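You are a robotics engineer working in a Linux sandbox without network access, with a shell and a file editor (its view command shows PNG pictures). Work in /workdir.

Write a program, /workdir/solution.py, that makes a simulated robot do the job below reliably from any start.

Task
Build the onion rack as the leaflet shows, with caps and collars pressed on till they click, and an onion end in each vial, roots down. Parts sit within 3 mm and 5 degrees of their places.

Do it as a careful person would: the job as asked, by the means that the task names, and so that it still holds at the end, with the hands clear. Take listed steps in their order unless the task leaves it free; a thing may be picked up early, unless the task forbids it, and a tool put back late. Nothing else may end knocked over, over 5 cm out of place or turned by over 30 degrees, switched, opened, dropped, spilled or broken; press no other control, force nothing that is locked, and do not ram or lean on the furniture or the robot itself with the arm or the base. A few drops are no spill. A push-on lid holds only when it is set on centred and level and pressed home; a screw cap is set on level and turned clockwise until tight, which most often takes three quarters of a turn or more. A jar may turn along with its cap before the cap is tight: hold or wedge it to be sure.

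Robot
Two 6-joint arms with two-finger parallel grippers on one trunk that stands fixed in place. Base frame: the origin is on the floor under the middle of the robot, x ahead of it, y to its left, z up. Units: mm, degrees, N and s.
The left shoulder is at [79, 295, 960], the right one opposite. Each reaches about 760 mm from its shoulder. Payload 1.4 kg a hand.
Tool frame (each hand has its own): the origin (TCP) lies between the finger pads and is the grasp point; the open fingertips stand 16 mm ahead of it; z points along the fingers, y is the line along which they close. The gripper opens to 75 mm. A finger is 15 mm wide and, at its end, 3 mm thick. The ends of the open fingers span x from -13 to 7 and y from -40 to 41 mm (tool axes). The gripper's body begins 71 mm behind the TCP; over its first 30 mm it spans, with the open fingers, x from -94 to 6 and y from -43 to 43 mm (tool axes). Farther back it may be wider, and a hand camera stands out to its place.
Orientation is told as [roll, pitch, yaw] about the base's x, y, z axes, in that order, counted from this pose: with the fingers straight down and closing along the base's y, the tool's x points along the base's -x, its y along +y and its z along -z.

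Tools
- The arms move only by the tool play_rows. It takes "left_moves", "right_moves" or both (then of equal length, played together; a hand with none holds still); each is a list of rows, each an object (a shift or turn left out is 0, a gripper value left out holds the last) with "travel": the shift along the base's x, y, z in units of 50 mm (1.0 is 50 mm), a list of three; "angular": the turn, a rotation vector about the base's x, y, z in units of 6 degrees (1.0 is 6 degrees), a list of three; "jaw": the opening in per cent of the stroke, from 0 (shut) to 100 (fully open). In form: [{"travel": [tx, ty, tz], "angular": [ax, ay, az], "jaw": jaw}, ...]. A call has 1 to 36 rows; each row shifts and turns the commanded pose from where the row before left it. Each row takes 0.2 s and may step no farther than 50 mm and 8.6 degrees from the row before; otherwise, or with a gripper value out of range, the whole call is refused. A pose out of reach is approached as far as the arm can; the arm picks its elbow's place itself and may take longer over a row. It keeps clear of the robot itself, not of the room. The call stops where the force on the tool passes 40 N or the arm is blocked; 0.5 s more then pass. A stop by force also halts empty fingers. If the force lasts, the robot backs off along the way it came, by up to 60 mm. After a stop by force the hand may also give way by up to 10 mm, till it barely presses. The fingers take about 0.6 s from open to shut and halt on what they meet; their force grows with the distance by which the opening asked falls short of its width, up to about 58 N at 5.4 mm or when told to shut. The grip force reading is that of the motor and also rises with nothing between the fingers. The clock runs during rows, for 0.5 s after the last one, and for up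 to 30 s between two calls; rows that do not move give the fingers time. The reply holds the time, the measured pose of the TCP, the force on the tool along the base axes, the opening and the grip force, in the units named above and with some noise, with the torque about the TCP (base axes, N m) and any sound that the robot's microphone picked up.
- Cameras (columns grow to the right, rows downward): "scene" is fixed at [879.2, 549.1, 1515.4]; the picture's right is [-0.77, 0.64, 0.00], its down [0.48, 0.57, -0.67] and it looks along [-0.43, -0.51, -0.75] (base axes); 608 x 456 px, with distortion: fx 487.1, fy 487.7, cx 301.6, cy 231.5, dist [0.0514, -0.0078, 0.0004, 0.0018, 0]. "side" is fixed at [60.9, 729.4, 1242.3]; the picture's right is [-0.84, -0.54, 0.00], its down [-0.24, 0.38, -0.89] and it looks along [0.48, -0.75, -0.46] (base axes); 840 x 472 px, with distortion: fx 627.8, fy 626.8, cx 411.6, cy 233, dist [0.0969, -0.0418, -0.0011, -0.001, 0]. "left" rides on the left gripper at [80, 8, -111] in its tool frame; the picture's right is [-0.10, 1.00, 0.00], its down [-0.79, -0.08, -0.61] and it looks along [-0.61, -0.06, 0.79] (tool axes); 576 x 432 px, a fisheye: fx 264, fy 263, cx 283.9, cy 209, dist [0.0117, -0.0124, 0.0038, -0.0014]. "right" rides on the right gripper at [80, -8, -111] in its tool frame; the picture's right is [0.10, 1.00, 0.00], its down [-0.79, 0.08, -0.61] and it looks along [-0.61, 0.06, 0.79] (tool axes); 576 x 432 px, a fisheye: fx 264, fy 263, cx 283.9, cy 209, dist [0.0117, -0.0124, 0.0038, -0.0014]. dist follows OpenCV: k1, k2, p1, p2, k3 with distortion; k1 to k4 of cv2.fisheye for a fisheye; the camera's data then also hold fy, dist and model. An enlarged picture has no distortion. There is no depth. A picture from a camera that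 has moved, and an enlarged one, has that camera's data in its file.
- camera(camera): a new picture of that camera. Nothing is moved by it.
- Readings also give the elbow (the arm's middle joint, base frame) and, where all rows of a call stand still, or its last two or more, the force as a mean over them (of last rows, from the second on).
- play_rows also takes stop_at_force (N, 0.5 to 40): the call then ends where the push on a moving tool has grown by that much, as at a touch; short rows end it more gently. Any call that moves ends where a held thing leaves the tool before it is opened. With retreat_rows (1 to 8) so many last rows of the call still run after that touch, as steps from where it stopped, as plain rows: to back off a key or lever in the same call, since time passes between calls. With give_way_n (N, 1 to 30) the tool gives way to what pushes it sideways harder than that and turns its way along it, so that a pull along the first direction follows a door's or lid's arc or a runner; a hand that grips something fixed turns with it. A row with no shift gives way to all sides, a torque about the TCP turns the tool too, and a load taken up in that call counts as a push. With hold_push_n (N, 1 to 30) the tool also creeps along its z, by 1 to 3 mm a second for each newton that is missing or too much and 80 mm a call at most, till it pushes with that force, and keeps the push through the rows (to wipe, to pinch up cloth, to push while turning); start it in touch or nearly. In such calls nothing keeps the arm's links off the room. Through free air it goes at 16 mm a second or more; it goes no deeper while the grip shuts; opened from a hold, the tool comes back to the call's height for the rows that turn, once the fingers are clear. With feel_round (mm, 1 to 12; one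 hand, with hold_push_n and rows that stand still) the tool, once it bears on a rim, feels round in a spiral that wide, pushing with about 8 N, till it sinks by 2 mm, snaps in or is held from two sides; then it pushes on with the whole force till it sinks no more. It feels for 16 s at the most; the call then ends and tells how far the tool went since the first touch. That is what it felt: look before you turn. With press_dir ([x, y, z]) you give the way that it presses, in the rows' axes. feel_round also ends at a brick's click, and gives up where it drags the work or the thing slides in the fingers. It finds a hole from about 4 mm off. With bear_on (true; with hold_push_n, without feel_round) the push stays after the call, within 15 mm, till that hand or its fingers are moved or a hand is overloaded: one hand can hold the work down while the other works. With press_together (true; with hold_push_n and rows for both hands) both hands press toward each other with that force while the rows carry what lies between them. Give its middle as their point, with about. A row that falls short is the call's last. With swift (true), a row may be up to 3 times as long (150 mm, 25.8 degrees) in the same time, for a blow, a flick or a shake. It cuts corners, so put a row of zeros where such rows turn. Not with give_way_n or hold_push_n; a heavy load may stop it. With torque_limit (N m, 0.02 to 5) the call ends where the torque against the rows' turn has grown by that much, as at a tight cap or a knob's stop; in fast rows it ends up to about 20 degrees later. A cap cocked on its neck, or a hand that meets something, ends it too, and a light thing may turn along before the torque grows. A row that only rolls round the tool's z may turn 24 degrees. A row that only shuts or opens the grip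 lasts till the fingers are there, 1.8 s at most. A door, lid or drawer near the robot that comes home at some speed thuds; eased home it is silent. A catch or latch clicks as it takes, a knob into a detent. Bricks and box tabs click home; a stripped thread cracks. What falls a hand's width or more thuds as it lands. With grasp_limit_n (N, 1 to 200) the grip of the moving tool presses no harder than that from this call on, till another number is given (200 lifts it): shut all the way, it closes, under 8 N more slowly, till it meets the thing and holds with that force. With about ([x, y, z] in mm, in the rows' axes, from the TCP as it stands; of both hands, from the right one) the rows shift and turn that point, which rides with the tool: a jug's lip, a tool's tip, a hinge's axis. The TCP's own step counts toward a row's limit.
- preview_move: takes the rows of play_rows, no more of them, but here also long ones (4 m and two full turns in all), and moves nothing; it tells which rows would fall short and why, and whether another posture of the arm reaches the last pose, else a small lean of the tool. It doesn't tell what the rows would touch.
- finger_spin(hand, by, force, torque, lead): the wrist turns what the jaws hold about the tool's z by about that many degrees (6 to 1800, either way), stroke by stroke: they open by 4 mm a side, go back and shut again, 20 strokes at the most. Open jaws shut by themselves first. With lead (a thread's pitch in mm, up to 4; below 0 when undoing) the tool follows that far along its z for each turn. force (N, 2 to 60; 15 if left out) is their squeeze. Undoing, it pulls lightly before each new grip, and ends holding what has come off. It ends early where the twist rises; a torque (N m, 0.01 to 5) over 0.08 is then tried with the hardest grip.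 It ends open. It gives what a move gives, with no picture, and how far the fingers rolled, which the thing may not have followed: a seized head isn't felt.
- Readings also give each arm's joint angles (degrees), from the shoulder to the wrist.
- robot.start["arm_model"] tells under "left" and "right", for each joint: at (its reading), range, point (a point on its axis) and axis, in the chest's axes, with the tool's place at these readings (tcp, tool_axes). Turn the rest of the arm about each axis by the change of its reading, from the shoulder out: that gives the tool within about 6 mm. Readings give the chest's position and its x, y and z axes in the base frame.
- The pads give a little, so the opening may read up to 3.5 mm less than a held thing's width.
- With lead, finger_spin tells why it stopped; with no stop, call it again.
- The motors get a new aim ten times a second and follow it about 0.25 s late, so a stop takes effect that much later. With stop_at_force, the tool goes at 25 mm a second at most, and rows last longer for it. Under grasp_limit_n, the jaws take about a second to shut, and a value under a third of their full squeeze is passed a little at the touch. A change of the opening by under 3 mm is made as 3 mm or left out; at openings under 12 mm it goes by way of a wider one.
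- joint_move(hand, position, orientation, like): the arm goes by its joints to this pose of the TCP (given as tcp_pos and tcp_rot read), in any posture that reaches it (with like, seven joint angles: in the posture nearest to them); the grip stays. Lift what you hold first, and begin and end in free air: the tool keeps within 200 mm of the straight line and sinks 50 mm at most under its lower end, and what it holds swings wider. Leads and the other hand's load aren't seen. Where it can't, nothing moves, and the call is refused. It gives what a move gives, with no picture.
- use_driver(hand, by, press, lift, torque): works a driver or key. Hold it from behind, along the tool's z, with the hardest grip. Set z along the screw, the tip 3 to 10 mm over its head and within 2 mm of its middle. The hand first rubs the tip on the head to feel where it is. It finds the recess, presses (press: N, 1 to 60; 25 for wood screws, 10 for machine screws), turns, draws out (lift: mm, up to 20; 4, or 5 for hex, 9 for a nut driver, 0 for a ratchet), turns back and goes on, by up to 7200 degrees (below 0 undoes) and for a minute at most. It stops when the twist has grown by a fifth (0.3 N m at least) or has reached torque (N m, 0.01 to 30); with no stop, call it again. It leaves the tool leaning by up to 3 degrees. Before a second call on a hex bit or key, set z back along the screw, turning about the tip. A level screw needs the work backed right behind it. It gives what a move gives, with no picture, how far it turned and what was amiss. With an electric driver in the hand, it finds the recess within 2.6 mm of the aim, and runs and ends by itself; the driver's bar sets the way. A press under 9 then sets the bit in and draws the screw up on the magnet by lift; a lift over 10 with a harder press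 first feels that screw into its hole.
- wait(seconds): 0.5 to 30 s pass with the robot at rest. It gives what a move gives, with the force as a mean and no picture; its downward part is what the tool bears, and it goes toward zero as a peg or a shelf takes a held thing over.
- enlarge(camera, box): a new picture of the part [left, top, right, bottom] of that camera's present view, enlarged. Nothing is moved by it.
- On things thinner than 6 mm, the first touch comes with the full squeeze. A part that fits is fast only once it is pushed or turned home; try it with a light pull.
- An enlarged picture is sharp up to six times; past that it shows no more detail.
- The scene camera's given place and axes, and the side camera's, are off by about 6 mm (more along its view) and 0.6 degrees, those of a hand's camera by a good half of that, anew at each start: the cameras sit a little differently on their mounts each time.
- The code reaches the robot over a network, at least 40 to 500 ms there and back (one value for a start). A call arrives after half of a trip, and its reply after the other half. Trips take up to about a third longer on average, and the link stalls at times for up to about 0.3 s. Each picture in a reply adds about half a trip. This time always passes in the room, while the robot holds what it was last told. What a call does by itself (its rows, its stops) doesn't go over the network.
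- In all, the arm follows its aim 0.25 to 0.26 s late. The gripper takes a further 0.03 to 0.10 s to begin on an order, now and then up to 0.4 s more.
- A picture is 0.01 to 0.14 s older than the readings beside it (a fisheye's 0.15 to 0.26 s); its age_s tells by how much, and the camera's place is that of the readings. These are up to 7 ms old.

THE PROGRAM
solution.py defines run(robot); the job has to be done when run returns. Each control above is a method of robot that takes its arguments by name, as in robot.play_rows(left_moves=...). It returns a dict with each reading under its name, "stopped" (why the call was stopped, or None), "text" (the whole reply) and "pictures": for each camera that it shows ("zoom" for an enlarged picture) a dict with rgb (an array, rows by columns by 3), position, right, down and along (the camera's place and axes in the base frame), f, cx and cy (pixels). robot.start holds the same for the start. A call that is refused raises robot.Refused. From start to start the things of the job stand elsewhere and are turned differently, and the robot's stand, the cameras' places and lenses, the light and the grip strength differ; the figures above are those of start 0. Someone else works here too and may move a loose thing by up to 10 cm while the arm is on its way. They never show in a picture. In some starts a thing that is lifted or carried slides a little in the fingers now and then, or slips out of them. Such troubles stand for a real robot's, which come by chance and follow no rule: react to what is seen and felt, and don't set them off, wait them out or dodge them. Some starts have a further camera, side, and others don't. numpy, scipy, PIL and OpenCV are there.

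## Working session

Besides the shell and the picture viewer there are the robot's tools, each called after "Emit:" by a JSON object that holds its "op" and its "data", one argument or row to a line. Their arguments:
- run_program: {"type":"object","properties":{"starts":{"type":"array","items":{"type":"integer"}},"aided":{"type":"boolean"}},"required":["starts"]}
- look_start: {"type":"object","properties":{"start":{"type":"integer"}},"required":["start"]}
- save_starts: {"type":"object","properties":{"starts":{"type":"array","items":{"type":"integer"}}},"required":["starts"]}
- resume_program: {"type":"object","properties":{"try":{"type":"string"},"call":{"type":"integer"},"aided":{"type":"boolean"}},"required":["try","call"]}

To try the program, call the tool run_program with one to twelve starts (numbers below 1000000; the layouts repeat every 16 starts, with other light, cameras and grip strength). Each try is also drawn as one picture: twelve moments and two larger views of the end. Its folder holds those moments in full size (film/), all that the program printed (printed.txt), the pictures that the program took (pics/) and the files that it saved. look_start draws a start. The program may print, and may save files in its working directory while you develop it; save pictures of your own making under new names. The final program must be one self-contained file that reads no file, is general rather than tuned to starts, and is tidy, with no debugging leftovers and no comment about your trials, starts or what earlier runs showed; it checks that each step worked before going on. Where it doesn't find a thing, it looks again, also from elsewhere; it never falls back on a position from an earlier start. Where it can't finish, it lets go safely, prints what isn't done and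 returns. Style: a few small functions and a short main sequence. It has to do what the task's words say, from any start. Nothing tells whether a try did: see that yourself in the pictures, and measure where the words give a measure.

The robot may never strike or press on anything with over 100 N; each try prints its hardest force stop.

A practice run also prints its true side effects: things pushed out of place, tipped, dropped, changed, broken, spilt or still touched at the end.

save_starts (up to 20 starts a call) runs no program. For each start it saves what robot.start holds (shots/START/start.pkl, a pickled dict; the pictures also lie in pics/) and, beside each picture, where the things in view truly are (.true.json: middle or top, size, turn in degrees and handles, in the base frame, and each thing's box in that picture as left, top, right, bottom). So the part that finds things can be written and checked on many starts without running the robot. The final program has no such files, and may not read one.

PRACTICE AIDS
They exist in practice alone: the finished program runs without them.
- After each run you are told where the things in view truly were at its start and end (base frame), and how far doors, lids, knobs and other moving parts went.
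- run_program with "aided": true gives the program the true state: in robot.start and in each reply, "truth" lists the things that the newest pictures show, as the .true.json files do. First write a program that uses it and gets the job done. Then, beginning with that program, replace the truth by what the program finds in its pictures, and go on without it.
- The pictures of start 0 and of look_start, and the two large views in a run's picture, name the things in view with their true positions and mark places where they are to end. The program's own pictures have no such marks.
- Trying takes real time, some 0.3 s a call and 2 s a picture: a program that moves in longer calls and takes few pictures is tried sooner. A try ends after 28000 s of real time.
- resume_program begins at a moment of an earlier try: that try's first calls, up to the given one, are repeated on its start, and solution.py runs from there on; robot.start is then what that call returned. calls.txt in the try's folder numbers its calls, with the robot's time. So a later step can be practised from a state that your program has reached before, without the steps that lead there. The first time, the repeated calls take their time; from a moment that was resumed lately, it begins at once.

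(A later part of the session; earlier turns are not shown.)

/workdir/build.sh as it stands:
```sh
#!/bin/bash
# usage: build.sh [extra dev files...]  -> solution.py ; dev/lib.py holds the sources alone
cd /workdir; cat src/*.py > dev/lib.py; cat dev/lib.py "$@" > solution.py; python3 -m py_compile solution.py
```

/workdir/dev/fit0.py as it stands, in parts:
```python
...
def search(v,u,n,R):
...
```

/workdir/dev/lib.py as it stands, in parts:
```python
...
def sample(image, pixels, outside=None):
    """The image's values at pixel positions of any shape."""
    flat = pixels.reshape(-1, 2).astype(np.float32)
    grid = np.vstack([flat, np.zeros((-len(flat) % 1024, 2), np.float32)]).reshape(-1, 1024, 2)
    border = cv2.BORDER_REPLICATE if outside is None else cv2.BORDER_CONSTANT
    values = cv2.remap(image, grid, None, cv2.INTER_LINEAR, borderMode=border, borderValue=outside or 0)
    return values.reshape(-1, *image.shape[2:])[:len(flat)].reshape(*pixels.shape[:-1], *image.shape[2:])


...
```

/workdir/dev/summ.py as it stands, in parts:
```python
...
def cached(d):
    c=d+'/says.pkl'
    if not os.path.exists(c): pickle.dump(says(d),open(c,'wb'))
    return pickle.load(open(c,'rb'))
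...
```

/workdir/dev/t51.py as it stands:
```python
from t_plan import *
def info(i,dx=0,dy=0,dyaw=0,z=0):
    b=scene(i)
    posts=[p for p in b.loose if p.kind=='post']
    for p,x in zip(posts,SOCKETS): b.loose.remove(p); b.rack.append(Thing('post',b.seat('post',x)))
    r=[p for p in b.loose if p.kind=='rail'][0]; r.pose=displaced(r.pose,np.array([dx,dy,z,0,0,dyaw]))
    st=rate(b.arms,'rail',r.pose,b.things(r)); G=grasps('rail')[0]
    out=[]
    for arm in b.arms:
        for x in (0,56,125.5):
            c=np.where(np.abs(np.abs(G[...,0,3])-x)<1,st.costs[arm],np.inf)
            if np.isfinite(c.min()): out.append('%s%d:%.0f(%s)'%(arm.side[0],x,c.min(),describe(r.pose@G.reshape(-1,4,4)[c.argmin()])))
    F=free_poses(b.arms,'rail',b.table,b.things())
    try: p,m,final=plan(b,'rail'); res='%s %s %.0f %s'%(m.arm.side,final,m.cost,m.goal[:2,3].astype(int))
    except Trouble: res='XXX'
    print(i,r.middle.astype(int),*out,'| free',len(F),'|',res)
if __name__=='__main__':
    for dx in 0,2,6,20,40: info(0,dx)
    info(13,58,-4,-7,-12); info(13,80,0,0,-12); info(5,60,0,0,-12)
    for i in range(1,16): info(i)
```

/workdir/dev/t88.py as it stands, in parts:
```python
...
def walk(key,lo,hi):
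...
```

Emit:
{"op": "run_program", "data": {
  "starts": [364,365,366,367,368,369,371,372,374,375,377,379],
  "aided": true
}}

```text
start 364: the program ran to its end; ended at 1145 s after 547 calls; force stops 0; side effects: none; picture: runs/048_start364/film.png
truly, at the start (base frame, mm): slate base middle [506.0, -56.0, 754.0], turned -88.0 degrees; square post middle [418.0, -6.0, 780.0], turned 107.0 degrees; square post middle [502.0, 235.0, 780.0], turned -7.0 degrees; vial rail middle [622.0, -103.0, 758.0], turned -87.0 degrees; growing vial middle [350.0, 284.0, 784.0], turned -72.0 degrees; green onion end middle [454.0, -295.0, 759.0], turned -69.0 degrees; growing vial middle [387.0, 176.0, 784.0], turned -87.0 degrees; green onion end middle [469.0, -332.0, 759.0], turned -69.0 degrees; growing vial middle [472.0, 294.0, 784.0], turned -67.0 degrees; green onion end middle [484.0, -370.0, 759.0], turned -69.0 degrees; growing vial middle [495.0, 167.0, 784.0], turned 152.0 degrees; green onion end middle [498.0, -407.0, 759.0], turned -69.0 degrees; post cap middle [558.0, 135.0, 749.0], turned 157.0 degrees; post cap middle [634.0, 118.0, 749.0], turned -161.0 degrees; vial collar middle [346.0, -30.0, 749.0], turned -88.0 degrees; vial collar middle [654.0, -374.0, 749.0], turned 135.0 degrees
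truly, at the end (base frame, mm): slate base middle [506.0, -56.0, 754.0], turned -88.0 degrees; square post middle [511.0, -188.0, 794.0], turned 93.0 degrees; square post middle [500.0, 75.0, 794.0], turned 2.0 degrees; vial rail middle [505.0, -57.0, 818.0], turned -88.0 degrees; growing vial middle [509.0, -141.0, 798.0], turned -102.0 degrees; green onion end middle [505.0, -29.0, 826.0], turned -72.0 degrees; growing vial middle [507.0, -85.0, 798.0], turned -122.0 degrees; green onion end middle [502.0, 26.0, 826.0], turned -75.0 degrees; growing vial middle [505.0, -29.0, 798.0], turned -104.0 degrees; green onion end middle [506.0, -86.0, 826.0], turned -57.0 degrees; growing vial middle [502.0, 28.0, 798.0], turned 139.0 degrees; green onion end middle [507.0, -141.0, 826.0], turned -57.0 degrees; post cap middle [500.0, 75.0, 833.0], turned 118.0 degrees; post cap middle [511.0, -188.0, 833.0], turned -168.0 degrees; vial collar middle [502.0, 28.0, 845.0], turned -65.0 degrees; vial collar middle [505.0, -29.0, 845.0], turned 176.0 degrees
The rack is built.

start 365: the program ran to its end; ended at 1212 s after 532 calls; force stops 0; side effects: none; picture: runs/048_start365/film.png
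truly, at the start (base frame, mm): slate base middle [513.0, -101.0, 754.0], turned 78.0 degrees; square post middle [570.0, 195.0, 780.0], turned -35.0 degrees; square post middle [674.0, 234.0, 780.0], turned 151.0 degrees; vial rail middle [671.0, -71.0, 758.0], turned -90.0 degrees; growing vial middle [395.0, 319.0, 784.0], turned -87.0 degrees; green onion end middle [552.0, -335.0, 759.0], turned -96.0 degrees; growing vial middle [497.0, 116.0, 784.0], turned -60.0 degrees; green onion end middle [548.0, -375.0, 759.0], turned -96.0 degrees; growing vial middle [481.0, 268.0, 784.0], turned -176.0 degrees; green onion end middle [544.0, -414.0, 759.0], turned -96.0 degrees; growing vial middle [500.0, 208.0, 784.0], turned 67.0 degrees; green onion end middle [539.0, -454.0, 759.0], turned -96.0 degrees; post cap middle [650.0, 168.0, 749.0], turned -51.0 degrees; post cap middle [634.0, 115.0, 749.0], turned 92.0 degrees; vial collar middle [426.0, -461.0, 749.0], turned -14.0 degrees; vial collar middle [392.0, -235.0, 749.0], turned 102.0 degrees
truly, at the end (base frame, mm): slate base middle [513.0, -101.0, 754.0], turned 78.0 degrees; square post middle [542.0, 29.0, 794.0], turned -12.0 degrees; square post middle [486.0, -229.0, 794.0], turned 168.0 degrees; vial rail middle [514.0, -100.0, 818.0], turned -102.0 degrees; growing vial middle [496.0, -183.0, 798.0], turned -97.0 degrees; green onion end middle [519.0, -74.0, 826.0], turned -131.0 degrees; growing vial middle [531.0, -18.0, 798.0], turned -65.0 degrees; green onion end middle [495.0, -184.0, 827.0], turned -151.0 degrees; growing vial middle [508.0, -128.0, 798.0], turned 134.0 degrees; green onion end middle [508.0, -128.0, 827.0], turned -55.0 degrees; growing vial middle [520.0,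 -73.0, 798.0], turned 43.0 degrees; green onion end middle [531.0, -18.0, 826.0], turned -92.0 degrees; post cap middle [486.0, -229.0, 833.0], turned -64.0 degrees; post cap middle [542.0, 29.0, 833.0], turned 78.0 degrees; vial collar middle [496.0, -182.0, 845.0], turned 21.0 degrees; vial collar middle [520.0, -73.0, 845.0], turned 141.0 degrees
Looking again: the onion is not where it was seen.
The rack is built.

start 366: the program ran to its end; ended at 1226 s after 558 calls; force stops 0; side effects: none; picture: runs/048_start366/film.png
truly, at the start (base frame, mm): slate base middle [462.0, -95.0, 754.0], turned 95.0 degrees; square post middle [527.0, 219.0, 780.0], turned -2.0 degrees; square post middle [368.0, 40.0, 780.0], turned 171.0 degrees; vial rail middle [638.0, -103.0, 758.0], turned -89.0 degrees; growing vial middle [356.0, 309.0, 784.0], turned 100.0 degrees; green onion end middle [524.0, -336.0, 759.0], turned -124.0 degrees; growing vial middle [335.0, 125.0, 784.0], turned -64.0 degrees; green onion end middle [502.0, -370.0, 759.0], turned -124.0 degrees; growing vial middle [385.0, 247.0, 784.0], turned -82.0 degrees; green onion end middle [479.0, -403.0, 759.0], turned -124.0 degrees; growing vial middle [497.0, 124.0, 784.0], turned -168.0 degrees; green onion end middle [457.0, -436.0, 759.0], turned -124.0 degrees; post cap middle [544.0, 115.0, 749.0], turned 90.0 degrees; post cap middle [635.0, 148.0, 749.0], turned 133.0 degrees; vial collar middle [349.0, -241.0, 749.0], turned 19.0 degrees; vial collar middle [325.0, -486.0, 749.0], turned 158.0 degrees
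truly, at the end (base frame, mm): slate base middle [462.0, -95.0, 754.0], turned 95.0 degrees; square post middle [450.0, 36.0, 794.0], turned 5.0 degrees; square post middle [475.0, -227.0, 794.0], turned 96.0 degrees; vial rail middle [462.0, -96.0, 818.0], turned -85.0 degrees; growing vial middle [470.0, -179.0, 798.0], turned 36.0 degrees; green onion end middle [459.0, -66.0, 826.0], turned -114.0 degrees; growing vial middle [465.0, -123.0, 798.0], turned -95.0 degrees; green onion end middle [454.0, -11.0, 826.0], turned -107.0 degrees; growing vial middle [460.0, -67.0, 798.0], turned -117.0 degrees; green onion end middle [469.0, -179.0, 826.0], turned -46.0 degrees; growing vial middle [454.0, -11.0, 798.0], turned 170.0 degrees; green onion end middle [464.0, -125.0, 826.0], turned -94.0 degrees; post cap middle [475.0, -227.0, 833.0], turned 17.0 degrees; post cap middle [450.0, 36.0, 833.0], turned 119.0 degrees; vial collar middle [460.0, -67.0, 845.0], turned 23.0 degrees; vial collar middle [470.0, -179.0, 845.0], turned -159.0 degrees
Looking again: the collar is not where it was seen.
Looking again: the onion slipped out of the fingers.
The rack is built.

start 367: the program ran to its end; ended at 1008 s after 502 calls; force stops 0; side effects: none; picture: runs/048_start367/film.png
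truly, at the start (base frame, mm): slate base middle [449.0, -111.0, 754.0], turned 77.0 degrees; square post middle [351.0, 92.0, 780.0], turned 55.0 degrees; square post middle [615.0, 200.0, 780.0], turned 76.0 degrees; vial rail middle [625.0, -96.0, 758.0], turned -92.0 degrees; growing vial middle [360.0, 248.0, 784.0], turned 162.0 degrees; green onion end middle [541.0, -391.0, 759.0], turned -79.0 degrees; growing vial middle [393.0, 183.0, 784.0], turned -104.0 degrees; green onion end middle [549.0, -430.0, 759.0], turned -79.0 degrees; growing vial middle [516.0, 233.0, 784.0], turned -60.0 degrees; green onion end middle [557.0, -469.0, 759.0], turned -79.0 degrees; growing vial middle [464.0, 146.0, 784.0], turned -70.0 degrees; green onion end middle [565.0, -509.0, 759.0], turned -79.0 degrees; post cap middle [630.0, 108.0, 749.0], turned 34.0 degrees; post cap middle [560.0, 70.0, 749.0], turned 113.0 degrees; vial collar middle [419.0, -535.0, 749.0], turned 55.0 degrees; vial collar middle [365.0, -369.0, 749.0], turned -68.0 degrees
truly, at the end (base frame, mm): slate base middle [449.0, -111.0, 754.0], turned 77.0 degrees; square post middle [420.0, -239.0, 794.0], turned -13.0 degrees; square post middle [479.0, 18.0, 794.0], turned 77.0 degrees; vial rail middle [449.0, -111.0, 818.0], turned -103.0 degrees; growing vial middle [430.0, -193.0, 798.0], turned 140.0 degrees; green onion end middle [468.0, -29.0, 826.0], turned -83.0 degrees; growing vial middle [443.0, -139.0, 798.0], turned -135.0 degrees; green onion end middle [456.0, -83.0, 826.0], turned -88.0 degrees; growing vial middle [455.0, -84.0, 798.0], turned -95.0 degrees; green onion end middle [443.0, -138.0, 826.0], turned -97.0 degrees; growing vial middle [467.0, -29.0,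 798.0], turned -98.0 degrees; green onion end middle [430.0, -192.0, 826.0], turned -150.0 degrees; post cap middle [420.0, -239.0, 833.0], turned 12.0 degrees; post cap middle [479.0, 18.0, 833.0], turned 90.0 degrees; vial collar middle [443.0, -139.0, 845.0], turned 110.0 degrees; vial collar middle [430.0, -193.0, 845.0], turned -35.0 degrees
The rack is built.

start 368: the program ran to its end; ended at 1074 s after 557 calls; force stops 0; side effects: none; picture: runs/048_start368/film.png
truly, at the start (base frame, mm): slate base middle [530.0, -42.0, 754.0], turned -85.0 degrees; square post middle [412.0, 254.0, 780.0], turned -178.0 degrees; square post middle [413.0, -72.0, 780.0], turned -63.0 degrees; vial rail middle [686.0, 41.0, 758.0], turned -96.0 degrees; growing vial middle [402.0, 308.0, 784.0], turned -152.0 degrees; green onion end middle [566.0, -310.0, 759.0], turned -66.0 degrees; growing vial middle [415.0, 102.0, 784.0], turned -112.0 degrees; green onion end middle [583.0, -347.0, 759.0], turned -66.0 degrees; growing vial middle [594.0, 347.0, 784.0], turned -93.0 degrees; green onion end middle [600.0, -383.0, 759.0], turned -66.0 degrees; growing vial middle [523.0, 196.0, 784.0], turned 36.0 degrees; green onion end middle [616.0, -420.0, 759.0], turned -66.0 degrees; post cap middle [508.0, 300.0, 749.0], turned -124.0 degrees; post cap middle [772.0, 239.0, 749.0], turned -21.0 degrees; vial collar middle [419.0, -3.0, 749.0], turned -123.0 degrees; vial collar middle [429.0, -215.0, 749.0], turned -176.0 degrees
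truly, at the end (base frame, mm): slate base middle [530.0, -42.0, 754.0], turned -85.0 degrees; square post middle [519.0, 90.0, 794.0], turned -175.0 degrees; square post middle [542.0, -173.0, 794.0], turned -85.0 degrees; vial rail middle [530.0, -42.0, 818.0], turned -85.0 degrees; growing vial middle [537.0, -126.0, 798.0], turned 115.0 degrees; green onion end middle [524.0, 42.0, 826.0], turned -78.0 degrees; growing vial middle [533.0, -71.0, 798.0], turned -126.0 degrees; green onion end middle [527.0, -14.0, 826.0], turned -83.0 degrees; growing vial middle [528.0, -15.0, 798.0], turned -145.0 degrees; green onion end middle [531.0, -71.0, 826.0], turned -94.0 degrees; growing vial middle [523.0, 41.0, 798.0], turned 8.0 degrees; green onion end middle [537.0, -128.0, 826.0], turned -96.0 degrees; post cap middle [519.0, 90.0, 833.0], turned -169.0 degrees; post cap middle [542.0, -173.0, 833.0], turned -66.0 degrees; vial collar middle [523.0, 41.0, 845.0], turned -111.0 degrees; vial collar middle [533.0, -71.0, 845.0], turned -148.0 degrees
Looking again: the rail cannot be put in as it now sits in the hand.
The rack is built.

start 369: the program ran to its end; ended at 1174 s after 573 calls; force stops 0; side effects: none; picture: runs/048_start369/film.png
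truly, at the start (base frame, mm): slate base middle [424.0, -93.0, 754.0], turned -92.0 degrees; square post middle [339.0, 47.0, 780.0], turned 41.0 degrees; square post middle [731.0, 236.0, 780.0], turned -31.0 degrees; vial rail middle [573.0, -65.0, 758.0], turned -83.0 degrees; growing vial middle [282.0, 286.0, 784.0], turned 29.0 degrees; green onion end middle [451.0, -315.0, 759.0], turned -70.0 degrees; growing vial middle [375.0, 158.0, 784.0], turned -76.0 degrees; green onion end middle [465.0, -352.0, 759.0], turned -70.0 degrees; growing vial middle [310.0, 207.0, 784.0], turned -112.0 degrees; green onion end middle [478.0, -390.0, 759.0], turned -70.0 degrees; growing vial middle [466.0, 192.0, 784.0], turned -117.0 degrees; green onion end middle [492.0, -427.0, 759.0], turned -70.0 degrees; post cap middle [500.0, 96.0, 749.0], turned 82.0 degrees; post cap middle [592.0, 151.0, 749.0], turned -53.0 degrees; vial collar middle [476.0, -536.0, 749.0], turned 23.0 degrees; vial collar middle [603.0, -314.0, 749.0], turned -73.0 degrees
truly, at the end (base frame, mm): slate base middle [424.0, -93.0, 754.0], turned -92.0 degrees; square post middle [420.0, -225.0, 794.0], turned -2.0 degrees; square post middle [429.0, 39.0, 794.0], turned -2.0 degrees; vial rail middle [424.0, -94.0, 818.0], turned -92.0 degrees; growing vial middle [421.0, -177.0, 798.0], turned 3.0 degrees; green onion end middle [425.0, -65.0, 826.0], turned -106.0 degrees; growing vial middle [425.0, -66.0, 798.0], turned -99.0 degrees; green onion end middle [427.0, -8.0, 826.0], turned -98.0 degrees; growing vial middle [424.0, -121.0, 798.0], turned -151.0 degrees; green onion end middle [422.0, -123.0, 827.0], turned -120.0 degrees; growing vial middle [427.0, -9.0, 798.0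], turned -150.0 degrees; green onion end middle [421.0, -178.0, 826.0], turned 3.0 degrees; post cap middle [429.0, 39.0, 833.0], turned 62.0 degrees; post cap middle [420.0, -225.0, 833.0], turned -105.0 degrees; vial collar middle [424.0, -121.0, 845.0], turned 143.0 degrees; vial collar middle [425.0, -66.0, 845.0], turned -39.0 degrees
Looking again: the rail slipped out of the fingers.
Looking again: the rail cannot be put in as it now sits in the hand.
The rack is built.

start 371: the program ran to its end; ended at 1433 s after 562 calls; force stops 0; side effects: none; picture: runs/048_start371/film.png
truly, at the start (base frame, mm): slate base middle [483.0, -128.0, 754.0], turned -92.0 degrees; square post middle [401.0, -80.0, 780.0], turned 170.0 degrees; square post middle [651.0, 217.0, 780.0], turned 99.0 degrees; vial rail middle [611.0, -86.0, 758.0], turned 94.0 degrees; growing vial middle [351.0, 276.0, 784.0], turned -133.0 degrees; green onion end middle [588.0, -384.0, 759.0], turned -92.0 degrees; growing vial middle [355.0, 55.0, 784.0], turned -64.0 degrees; green onion end middle [587.0, -424.0, 759.0], turned -92.0 degrees; growing vial middle [390.0, 163.0, 784.0], turned 159.0 degrees; green onion end middle [586.0, -464.0, 759.0], turned -92.0 degrees; growing vial middle [452.0, 159.0, 784.0], turned 176.0 degrees; green onion end middle [585.0, -504.0, 759.0], turned -92.0 degrees; post cap middle [523.0, 117.0, 749.0], turned 87.0 degrees; post cap middle [707.0, 155.0, 749.0], turned 95.0 degrees; vial collar middle [473.0, -534.0, 749.0], turned -103.0 degrees; vial collar middle [461.0, -407.0, 749.0], turned -41.0 degrees
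truly, at the end (base frame, mm): slate base middle [483.0, -128.0, 754.0], turned -92.0 degrees; square post middle [478.0, -259.0, 794.0], turned 179.0 degrees; square post middle [488.0, 4.0, 794.0], turned 88.0 degrees; vial rail middle [483.0, -127.0, 818.0], turned 88.0 degrees; growing vial middle [480.0, -212.0, 798.0], turned 171.0 degrees; green onion end middle [482.0, -155.0, 826.0], turned -153.0 degrees; growing vial middle [482.0, -156.0, 798.0], turned -94.0 degrees; green onion end middle [482.0, -101.0, 827.0], turned -150.0 degrees; growing vial middle [484.0, -100.0, 798.0], turned 142.0 degrees; green onion end middle [485.0, -44.0, 826.0], turned -147.0 degrees; growing vial middle [486.0, -43.0, 798.0], turned 154.0 degrees; green onion end middle [480.0, -209.0, 827.0], turned -139.0 degrees; post cap middle [488.0, 4.0, 833.0], turned 96.0 degrees; post cap middle [478.0, -259.0, 833.0], turned 54.0 degrees; vial collar middle [484.0, -100.0, 845.0], turned -47.0 degrees; vial collar middle [480.0, -212.0, 845.0], turned -13.0 degrees
The rack is built.

start 372: the program ran to its end; ended at 1294 s after 582 calls; force stops 0; side effects: none; picture: runs/048_start372/film.png
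truly, at the start (base frame, mm): slate base middle [420.0, -120.0, 754.0], turned -88.0 degrees; square post middle [480.0, 180.0, 780.0], turned -178.0 degrees; square post middle [465.0, 245.0, 780.0], turned 133.0 degrees; vial rail middle [567.0, -195.0, 758.0], turned -80.0 degrees; growing vial middle [281.0, 253.0, 784.0], turned -83.0 degrees; green onion end middle [498.0, -406.0, 759.0], turned -82.0 degrees; growing vial middle [327.0, 195.0, 784.0], turned -31.0 degrees; green onion end middle [503.0, -446.0, 759.0], turned -82.0 degrees; growing vial middle [400.0, 200.0, 784.0], turned -60.0 degrees; green onion end middle [509.0, -485.0, 759.0], turned -82.0 degrees; growing vial middle [531.0, 29.0, 784.0], turned -163.0 degrees; green onion end middle [514.0, -525.0, 759.0], turned -82.0 degrees; post cap middle [501.0, 113.0, 749.0], turned 58.0 degrees; post cap middle [569.0, 177.0, 749.0], turned -16.0 degrees; vial collar middle [305.0, -256.0, 749.0], turned 63.0 degrees; vial collar middle [293.0, -347.0, 749.0], turned 12.0 degrees
truly, at the end (base frame, mm): slate base middle [420.0, -120.0, 754.0], turned -88.0 degrees; square post middle [415.0, 12.0, 794.0], turned 91.0 degrees; square post middle [425.0, -252.0, 794.0], turned 92.0 degrees; vial rail middle [419.0, -120.0, 818.0], turned -88.0 degrees; growing vial middle [422.0, -204.0, 798.0], turned -112.0 degrees; green onion end middle [417.0, -35.0, 826.0], turned -104.0 degrees; growing vial middle [421.0, -148.0, 798.0], turned -72.0 degrees; green onion end middle [419.0, -91.0, 826.0], turned -113.0 degrees; growing vial middle [419.0, -92.0, 798.0], turned -87.0 degrees; green onion end middle [419.0, -148.0, 826.0], turned -102.0 degrees; growing vial middle [416.0,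 -36.0, 798.0], turned 169.0 degrees; green onion end middle [422.0, -205.0, 826.0], turned 58.0 degrees; post cap middle [425.0, -252.0, 833.0], turned 41.0 degrees; post cap middle [415.0, 12.0, 833.0], turned -43.0 degrees; vial collar middle [416.0, -36.0, 845.0], turned 74.0 degrees; vial collar middle [422.0, -204.0, 845.0], turned 24.0 degrees
Looking again: the collar is not where it was seen.
Looking again: the fingers did not close properly on the onion.
The rack is built.

start 374: the program ran to its end; ended at 964 s after 488 calls; force stops 0; side effects: none; picture: runs/048_start374/film.png
truly, at the start (base frame, mm): slate base middle [451.0, -42.0, 754.0], turned -83.0 degrees; square post middle [529.0, 159.0, 780.0], turned 46.0 degrees; square post middle [345.0, 71.0, 780.0], turned -121.0 degrees; vial rail middle [577.0, -88.0, 758.0], turned -96.0 degrees; growing vial middle [278.0, 288.0, 784.0], turned -142.0 degrees; green onion end middle [497.0, -314.0, 759.0], turned -84.0 degrees; growing vial middle [325.0, 212.0, 784.0], turned -78.0 degrees; green onion end middle [502.0, -354.0, 759.0], turned -84.0 degrees; growing vial middle [456.0, 304.0, 784.0], turned -88.0 degrees; green onion end middle [506.0, -394.0, 759.0], turned -84.0 degrees; growing vial middle [303.0, 133.0, 784.0], turned -45.0 degrees; green onion end middle [511.0, -433.0, 759.0], turned -84.0 degrees; post cap middle [453.0, 228.0, 749.0], turned -61.0 degrees; post cap middle [544.0, 226.0, 749.0], turned -143.0 degrees; vial collar middle [402.0, -246.0, 749.0], turned 5.0 degrees; vial collar middle [348.0, -58.0, 749.0], turned 44.0 degrees
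truly, at the end (base frame, mm): slate base middle [451.0, -42.0, 754.0], turned -83.0 degrees; square post middle [435.0, 88.0, 794.0], turned 97.0 degrees; square post middle [468.0, -174.0, 794.0], turned -173.0 degrees; vial rail middle [451.0, -43.0, 818.0], turned -83.0 degrees; growing vial middle [463.0, -126.0, 798.0], turned -172.0 degrees; green onion end middle [441.0, 40.0, 826.0], turned -85.0 degrees; growing vial middle [448.0, -15.0, 798.0], turned -93.0 degrees; green onion end middle [449.0, -15.0, 826.0], turned -81.0 degrees; growing vial middle [441.0, 40.0, 798.0], turned -118.0 degrees; green onion end middle [454.0, -69.0, 826.0], turned -109.0 degrees; growing vial middle [455.0, -70.0, 798.0], turned -75.0 degrees; green onion end middle [461.0, -126.0, 826.0], turned -120.0 degrees; post cap middle [468.0, -174.0, 833.0], turned -92.0 degrees; post cap middle [435.0, 88.0, 833.0], turned -156.0 degrees; vial collar middle [463.0, -126.0, 845.0], turned 41.0 degrees; vial collar middle [441.0, 40.0, 845.0], turned 70.0 degrees
The rack is built.

start 375: the program ran to its end; ended at 1215 s after 560 calls; force stops 0; side effects: none; picture: runs/048_start375/film.png
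truly, at the start (base frame, mm): slate base middle [459.0, 18.0, 754.0], turned -100.0 degrees; square post middle [303.0, 427.0, 780.0], turned 152.0 degrees; square post middle [408.0, 214.0, 780.0], turned -46.0 degrees; vial rail middle [589.0, 1.0, 758.0], turned -83.0 degrees; growing vial middle [350.0, 266.0, 784.0], turned -59.0 degrees; green onion end middle [538.0, -209.0, 759.0], turned -90.0 degrees; growing vial middle [427.0, 294.0, 784.0], turned -64.0 degrees; green onion end middle [538.0, -249.0, 759.0], turned -90.0 degrees; growing vial middle [489.0, 414.0, 784.0], turned -113.0 degrees; green onion end middle [538.0, -289.0, 759.0], turned -90.0 degrees; growing vial middle [636.0, 208.0, 784.0], turned 46.0 degrees; green onion end middle [538.0, -329.0, 759.0], turned -90.0 degrees; post cap middle [554.0, 214.0, 749.0], turned 92.0 degrees; post cap middle [705.0, 283.0, 749.0], turned 160.0 degrees; vial collar middle [387.0, -403.0, 749.0], turned -17.0 degrees; vial collar middle [366.0, -263.0, 749.0], turned -101.0 degrees
truly, at the end (base frame, mm): slate base middle [459.0, 18.0, 754.0], turned -100.0 degrees; square post middle [436.0, -111.0, 794.0], turned 170.0 degrees; square post middle [481.0, 149.0, 794.0], turned -10.0 degrees; vial rail middle [458.0, 19.0, 818.0], turned -100.0 degrees; growing vial middle [464.0, 46.0, 798.0], turned -98.0 degrees; green onion end middle [443.0, -65.0, 826.0], turned -159.0 degrees; growing vial middle [472.0, 102.0, 798.0], turned -96.0 degrees; green onion end middle [455.0, -8.0, 826.0], turned -128.0 degrees; growing vial middle [454.0, -9.0, 798.0], turned 177.0 degrees; green onion end middle [472.0, 101.0, 826.0], turned -93.0 degrees; growing vial middle [444.0, -64.0, 798.0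], turned 8.0 degrees; green onion end middle [462.0, 46.0, 826.0], turned -119.0 degrees; post cap middle [481.0, 149.0, 833.0], turned 72.0 degrees; post cap middle [436.0, -111.0, 833.0], turned 111.0 degrees; vial collar middle [444.0, -64.0, 845.0], turned 24.0 degrees; vial collar middle [454.0, -9.0, 845.0], turned -65.0 degrees
Looking again: the onion is not where it was seen.
The rack is built.

start 377: the program ran to its end; ended at 1304 s after 569 calls; force stops 0; side effects: none; picture: runs/048_start377/film.png
truly, at the start (base frame, mm): slate base middle [410.0, 12.0, 754.0], turned -89.0 degrees; square post middle [782.0, 214.0, 780.0], turned 64.0 degrees; square post middle [545.0, 229.0, 780.0], turned -36.0 degrees; vial rail middle [565.0, 34.0, 758.0], turned -87.0 degrees; growing vial middle [287.0, 384.0, 784.0], turned -91.0 degrees; green onion end middle [459.0, -205.0, 759.0], turned -72.0 degrees; growing vial middle [301.0, 250.0, 784.0], turned 63.0 degrees; green onion end middle [472.0, -243.0, 759.0], turned -72.0 degrees; growing vial middle [436.0, 373.0, 784.0], turned -23.0 degrees; green onion end middle [485.0, -281.0, 759.0], turned -72.0 degrees; growing vial middle [415.0, 297.0, 784.0], turned -151.0 degrees; green onion end middle [497.0, -319.0, 759.0], turned -72.0 degrees; post cap middle [496.0, 178.0, 749.0], turned -68.0 degrees; post cap middle [638.0, 257.0, 749.0], turned -152.0 degrees; vial collar middle [528.0, -407.0, 749.0], turned 177.0 degrees; vial collar middle [312.0, 81.0, 749.0], turned -81.0 degrees
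truly, at the end (base frame, mm): slate base middle [410.0, 12.0, 754.0], turned -89.0 degrees; square post middle [413.0, -120.0, 794.0], turned 1.0 degrees; square post middle [408.0, 144.0, 794.0], turned 1.0 degrees; vial rail middle [410.0, 11.0, 818.0], turned -89.0 degrees; growing vial middle [412.0, -72.0, 798.0], turned -159.0 degrees; green onion end middle [408.0, 97.0, 826.0], turned -54.0 degrees; growing vial middle [411.0, -16.0, 798.0], turned 17.0 degrees; green onion end middle [411.0, -16.0, 826.0], turned -120.0 degrees; growing vial middle [410.0, 40.0, 798.0], turned -77.0 degrees; green onion end middle [410.0, 41.0, 826.0], turned -69.0 degrees; growing vial middle [409.0, 96.0, 798.0], turned 166.0 degrees; green onion end middle [411.0, -73.0, 826.0], turned -17.0 degrees; post cap middle [408.0, 144.0, 833.0], turned -77.0 degrees; post cap middle [413.0, -120.0, 833.0], turned 169.0 degrees; vial collar middle [412.0, -72.0, 845.0], turned -144.0 degrees; vial collar middle [411.0, -16.0, 845.0], turned -117.0 degrees
Looking again: the rail slipped out of the fingers.
The rack is built.

start 379: the program ran to its end; ended at 954 s after 484 calls; force stops 0; side effects: none; picture: runs/048_start379/film.png
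truly, at the start (base frame, mm): slate base middle [396.0, 55.0, 754.0], turned 108.0 degrees; square post middle [552.0, 11.0, 780.0], turned 16.0 degrees; square post middle [610.0, 358.0, 780.0], turned 147.0 degrees; vial rail middle [617.0, -30.0, 758.0], turned -90.0 degrees; growing vial middle [328.0, 341.0, 784.0], turned 146.0 degrees; green onion end middle [477.0, -223.0, 759.0], turned -100.0 degrees; growing vial middle [406.0, 276.0, 784.0], turned -113.0 degrees; green onion end middle [470.0, -262.0, 759.0], turned -100.0 degrees; growing vial middle [483.0, 363.0, 784.0], turned -64.0 degrees; green onion end middle [464.0, -302.0, 759.0], turned -100.0 degrees; growing vial middle [530.0, 220.0, 784.0], turned -88.0 degrees; green onion end middle [457.0, -341.0, 759.0], turned -100.0 degrees; post cap middle [604.0, 251.0, 749.0], turned -119.0 degrees; post cap middle [537.0, 164.0, 749.0], turned 100.0 degrees; vial collar middle [340.0, -289.0, 749.0], turned -154.0 degrees; vial collar middle [431.0, -456.0, 749.0], turned 166.0 degrees
truly, at the end (base frame, mm): slate base middle [396.0, 55.0, 754.0], turned 108.0 degrees; square post middle [437.0, -71.0, 794.0], turned 18.0 degrees; square post middle [356.0, 180.0, 794.0], turned -162.0 degrees; vial rail middle [396.0, 55.0, 818.0], turned -72.0 degrees; growing vial middle [388.0, 81.0, 798.0], turned 100.0 degrees; green onion end middle [421.0, -25.0, 826.0], turned -43.0 degrees; growing vial middle [370.0, 135.0, 798.0], turned -143.0 degrees; green onion end middle [406.0, 30.0, 827.0], turned -103.0 degrees; growing vial middle [405.0, 28.0, 798.0], turned -122.0 degrees; green onion end middle [387.0, 82.0, 826.0], turned -73.0 degrees; growing vial middle [422.0, -25.0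, 798.0], turned -122.0 degrees; green onion end middle [369.0, 135.0, 826.0], turned -56.0 degrees; post cap middle [437.0, -71.0, 833.0], turned -160.0 degrees; post cap middle [356.0, 180.0, 833.0], turned 129.0 degrees; vial collar middle [370.0, 135.0, 845.0], turned -34.0 degrees; vial collar middle [388.0, 81.0, 845.0], turned -140.0 degrees
The rack is built.
```

```bash
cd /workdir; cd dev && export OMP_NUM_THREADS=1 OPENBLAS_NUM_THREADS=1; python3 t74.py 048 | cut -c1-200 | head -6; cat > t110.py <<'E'
from summ import *
import numpy as np, itertools
N=[];fin=[]
for d in sorted(glob.glob('/workdir/runs/'+sys.argv[1]+'_*')):
    R=[]
    for n,t in cached(d):
        m=re.search(r'TRUE\? (\w) (\d) x (\S+) pitch (\S+) shares (\S+) (\S+) off (\S+) lean (\S+) true off (\S+) \((\S+)\) tilt (\d+)',t)
        if m: R.append([float(x) for x in m.groups()[1:]]+[n,m.group(1)])
    for x,g in itertools.groupby(R,lambda r:r[1]):
        g=list(g); N.append(len(g)); fin.append((g[-1][5],g[-1][7]))
        if len(g)>4 or abs(g[-1][7])>2.2: print(d[-3:],g[-1][-2:],'x',x,'p',g[0][2],'shares',g[-1][3:5],'off',[r[5] for r in g],'lean',g[-1][6],'true',[r[7] for r in g])
F=np.array(fin); print('looks',np.bincount(N),'true |off| pct',np.percentile(abs(F[:,1]),[50,90,99,100]).round(1),'err sd %.2f'%np.std(F[:,0]-F[:,1]))
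E
python3 t110.py 048; python3 summ.py 048 | grep -v "^==" | grep "!.*:" | cut -c1-210
```

```text
square post 24 off [0.71 1.51 1.79] tilt [(0, 24)]
vial rail 12 off [1.   1.41 1.41] tilt [(0, 12)]
growing vial 48 off [0.75 1.12 2.04] tilt [(0, 48)]
green onion end 48 off [1.05 2.21 2.95] tilt [(0, 46), (1, 2)]
post cap 24 off [0.71 1.51 1.79] tilt [(0, 24)]
vial collar 24 off [0.87 1.31 1.87] tilt [(0, 24)]
364 [475, 'l'] x 84.0 p 25.0 shares [0.54, 0.79] off [2.9, 3.2, -1.5, -2.5, -1.5] lean 0.0 true [1.4, 1.4, -3.6, -3.6, -2.2]
looks [ 0 48 30 12  5  1] true |off| pct [0.7 1.6 2.2 2.2] err sd 0.79
440 onion l p-18>72 !443:the_onion_is_not_where_it_was_seen
311 collar r p9>9 !313:the_collar_is_not_where_it_was_see
385 onion r p-9>81 !393:stopped_in_row_7_(right_hand):_the !393:the_onion_slipped_out_of_the_finge
103 rail l p42>42 pk.82 g22 s.83/.83(0,-0,0;1) E!20.8 s.82/.81(0,-1,-2;0) E!22.7 s.83/.81(0,-1,-1;1) E!20.8 !140:the_rail_cannot_be_put_in_as_it_no s.82/.84(0,-1,0;1) down(1,-6,-3;0)
103 rail r p21>21 pk.92 g27 !113:stopped_in_row_8_(right_hand):_the !113:the_rail_slipped_out_of_the_finger
155 rail r p18>18 pk.53 g27 !165:the_rail_cannot_be_put_in_as_it_no s.42/.90(4,-2,16;10) down(3,2,-3;0)
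293 collar l p30>30 !296:the_collar_is_not_where_it_was_see
434 onion r p-6>84 !444:the_fingers_did_not_close_properly
407 onion r* p15>15 !409:the_onion_is_not_where_it_was_seen
122 rail l p24>24 pk.84 g27 !131:stopped_in_row_8_(left_hand):_the_ !131:the_rail_slipped_out_of_the_finger
```

```bash
cd /workdir && python3 - <<'E'
p='src/3_vision.py'; s=open(p).read()
s=s.replace("    grid = np.vstack([flat,","    block = np.vstack([flat,").replace("cv2.remap(image, grid, None,","cv2.remap(image, block, None,")
open(p,'w').write(s)
E
./build.sh && cmp solution.py dev/lib.py && rm -rf old/src_v && cp -r src old/src_v && cp solution.py old/solution_v.py; wc -l solution.py; awk 'length>120' solution.py; (python3 -m pyflakes solution.py || python3 -m pycodestyle --max-line-length=120 solution.py) 2>&1 | head; grep -n -i "truth\|open(\|pickle\|debug\|_dbg\|print(\|trial\|start [0-9]\|run [0-9]" solution.py; grep -n "#" solution.py | cut -c1-135; python3 - <<'E'
import ast,re
s=open('/workdir/solution.py').read(); t=ast.parse(s)
names=[n.name for n in ast.walk(t) if isinstance(n,(ast.FunctionDef,ast.ClassDef))]+[x.id for n in t.body if isinstance(n,ast.Assign) for g in n.targets for x in ast.walk(g) if isinstance(x,ast.Name)]
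print('unused:',[n for n in names if len(re.findall(r'\b'+n+r'\b',s))<2])
print('longest:',sorted([(n.end_lineno-n.lineno+1,n.name) for n in ast.walk(t) if isinstance(n,ast.FunctionDef)])[-4:])
E
```

```text
1690 solution.py
python3.13: No module named pyflakes
python3.13: No module named pycodestyle
1661:            print(f'Looking again: {trouble}.')
1681:        print('The rack is built.')
1684:        print(f'Not done, because {trouble}. Still to be put in: {", ".join(missing) or "nothing"}.')
26:# ---------------------------------------------------------------- geometry
98:# ---------------------------------------------------------------- the parts
102:# A part is a stack of boxes and cylinders, each (half length, half width, radius, bottom, top), from its foot up.
113:# Openings in a part's top, each (place along x, half side, radius).
119:# An onion's outline from its roots up, and the rings that show in a vial's glass, as (radius, height).
123:# Where the foot is of an onion, or of a fallen post or vial, that lies over the origin.
125:# In the leaflet's order: each kind's places along the base and its foot's height there. Then, counted from there, the
126:# heights at which the foot is lined up, meets its hole or peg, has entered, may be let go, and is meant to be let go.
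257:# ---------------------------------------------------------------- pictures
440:# ---------------------------------------------------------------- the arms
445:# How far each motor trails its command, and each link its motor.
452:# A finger's corners as (x, distance from its pad, z) in tool axes.
687:# ---------------------------------------------------------------- planning grasps and ways
693:# The fingers close from gap to shut: all the way on hard parts, only a little under its width on an onion. Headings in
694:# one column are alike by the part's symmetry. A hold is x and z in the part, x and z in the tool, the part's width
695:# there and what speaks against it. The rail is held by a web beside one of its wide holes, deep or by the fingertips.
706:PITCHES = np.r_[-120:121:3, 55]  # at 55, the camera just clears the table beside a cap
737:        if kind == 'rail':  # it tends to turn between slanting fingers, the more so the less deep they reach
857:# ---------------------------------------------------------------- finding things
859:# How high the rail lies on its riser, and an onion in its cradle.
1001:    if lying and kind == 'post':  # seen from afar, a standing post may look much the same
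1078:# ---------------------------------------------------------------- surveying the bench
1080:# The spread, reach and turns with which to fit a part that may be caught askew over its seat.
1285:# ---------------------------------------------------------------- handling parts
1287:SEEN = 0.4  # the share of its edges by which a thing counts as seen
1288:# Some parts go straight down into their places. After a miss, the aim is nudged along the camera's line of sight, where
1289:# it is least sure. The others are drawn in sideways, and after a miss that way is swung round.
1293:# How a part may have swung about the line of the grip, rolled, or slid down, and how loosely it sits otherwise.
1331:    for limit in 3.5, 4.5:  # friction in the joints may keep the hand high
1353:    if part.kind == 'rail':  # the pads turn it square to themselves
1394:    for force in 1, 3, 5:  # friction in the joints may keep the hand high
1596:# ---------------------------------------------------------------- the job
unused: ['run']
longest: [(25, 'travel'), (26, 'calibrate'), (26, 'straighten'), (42, 'align')]
```

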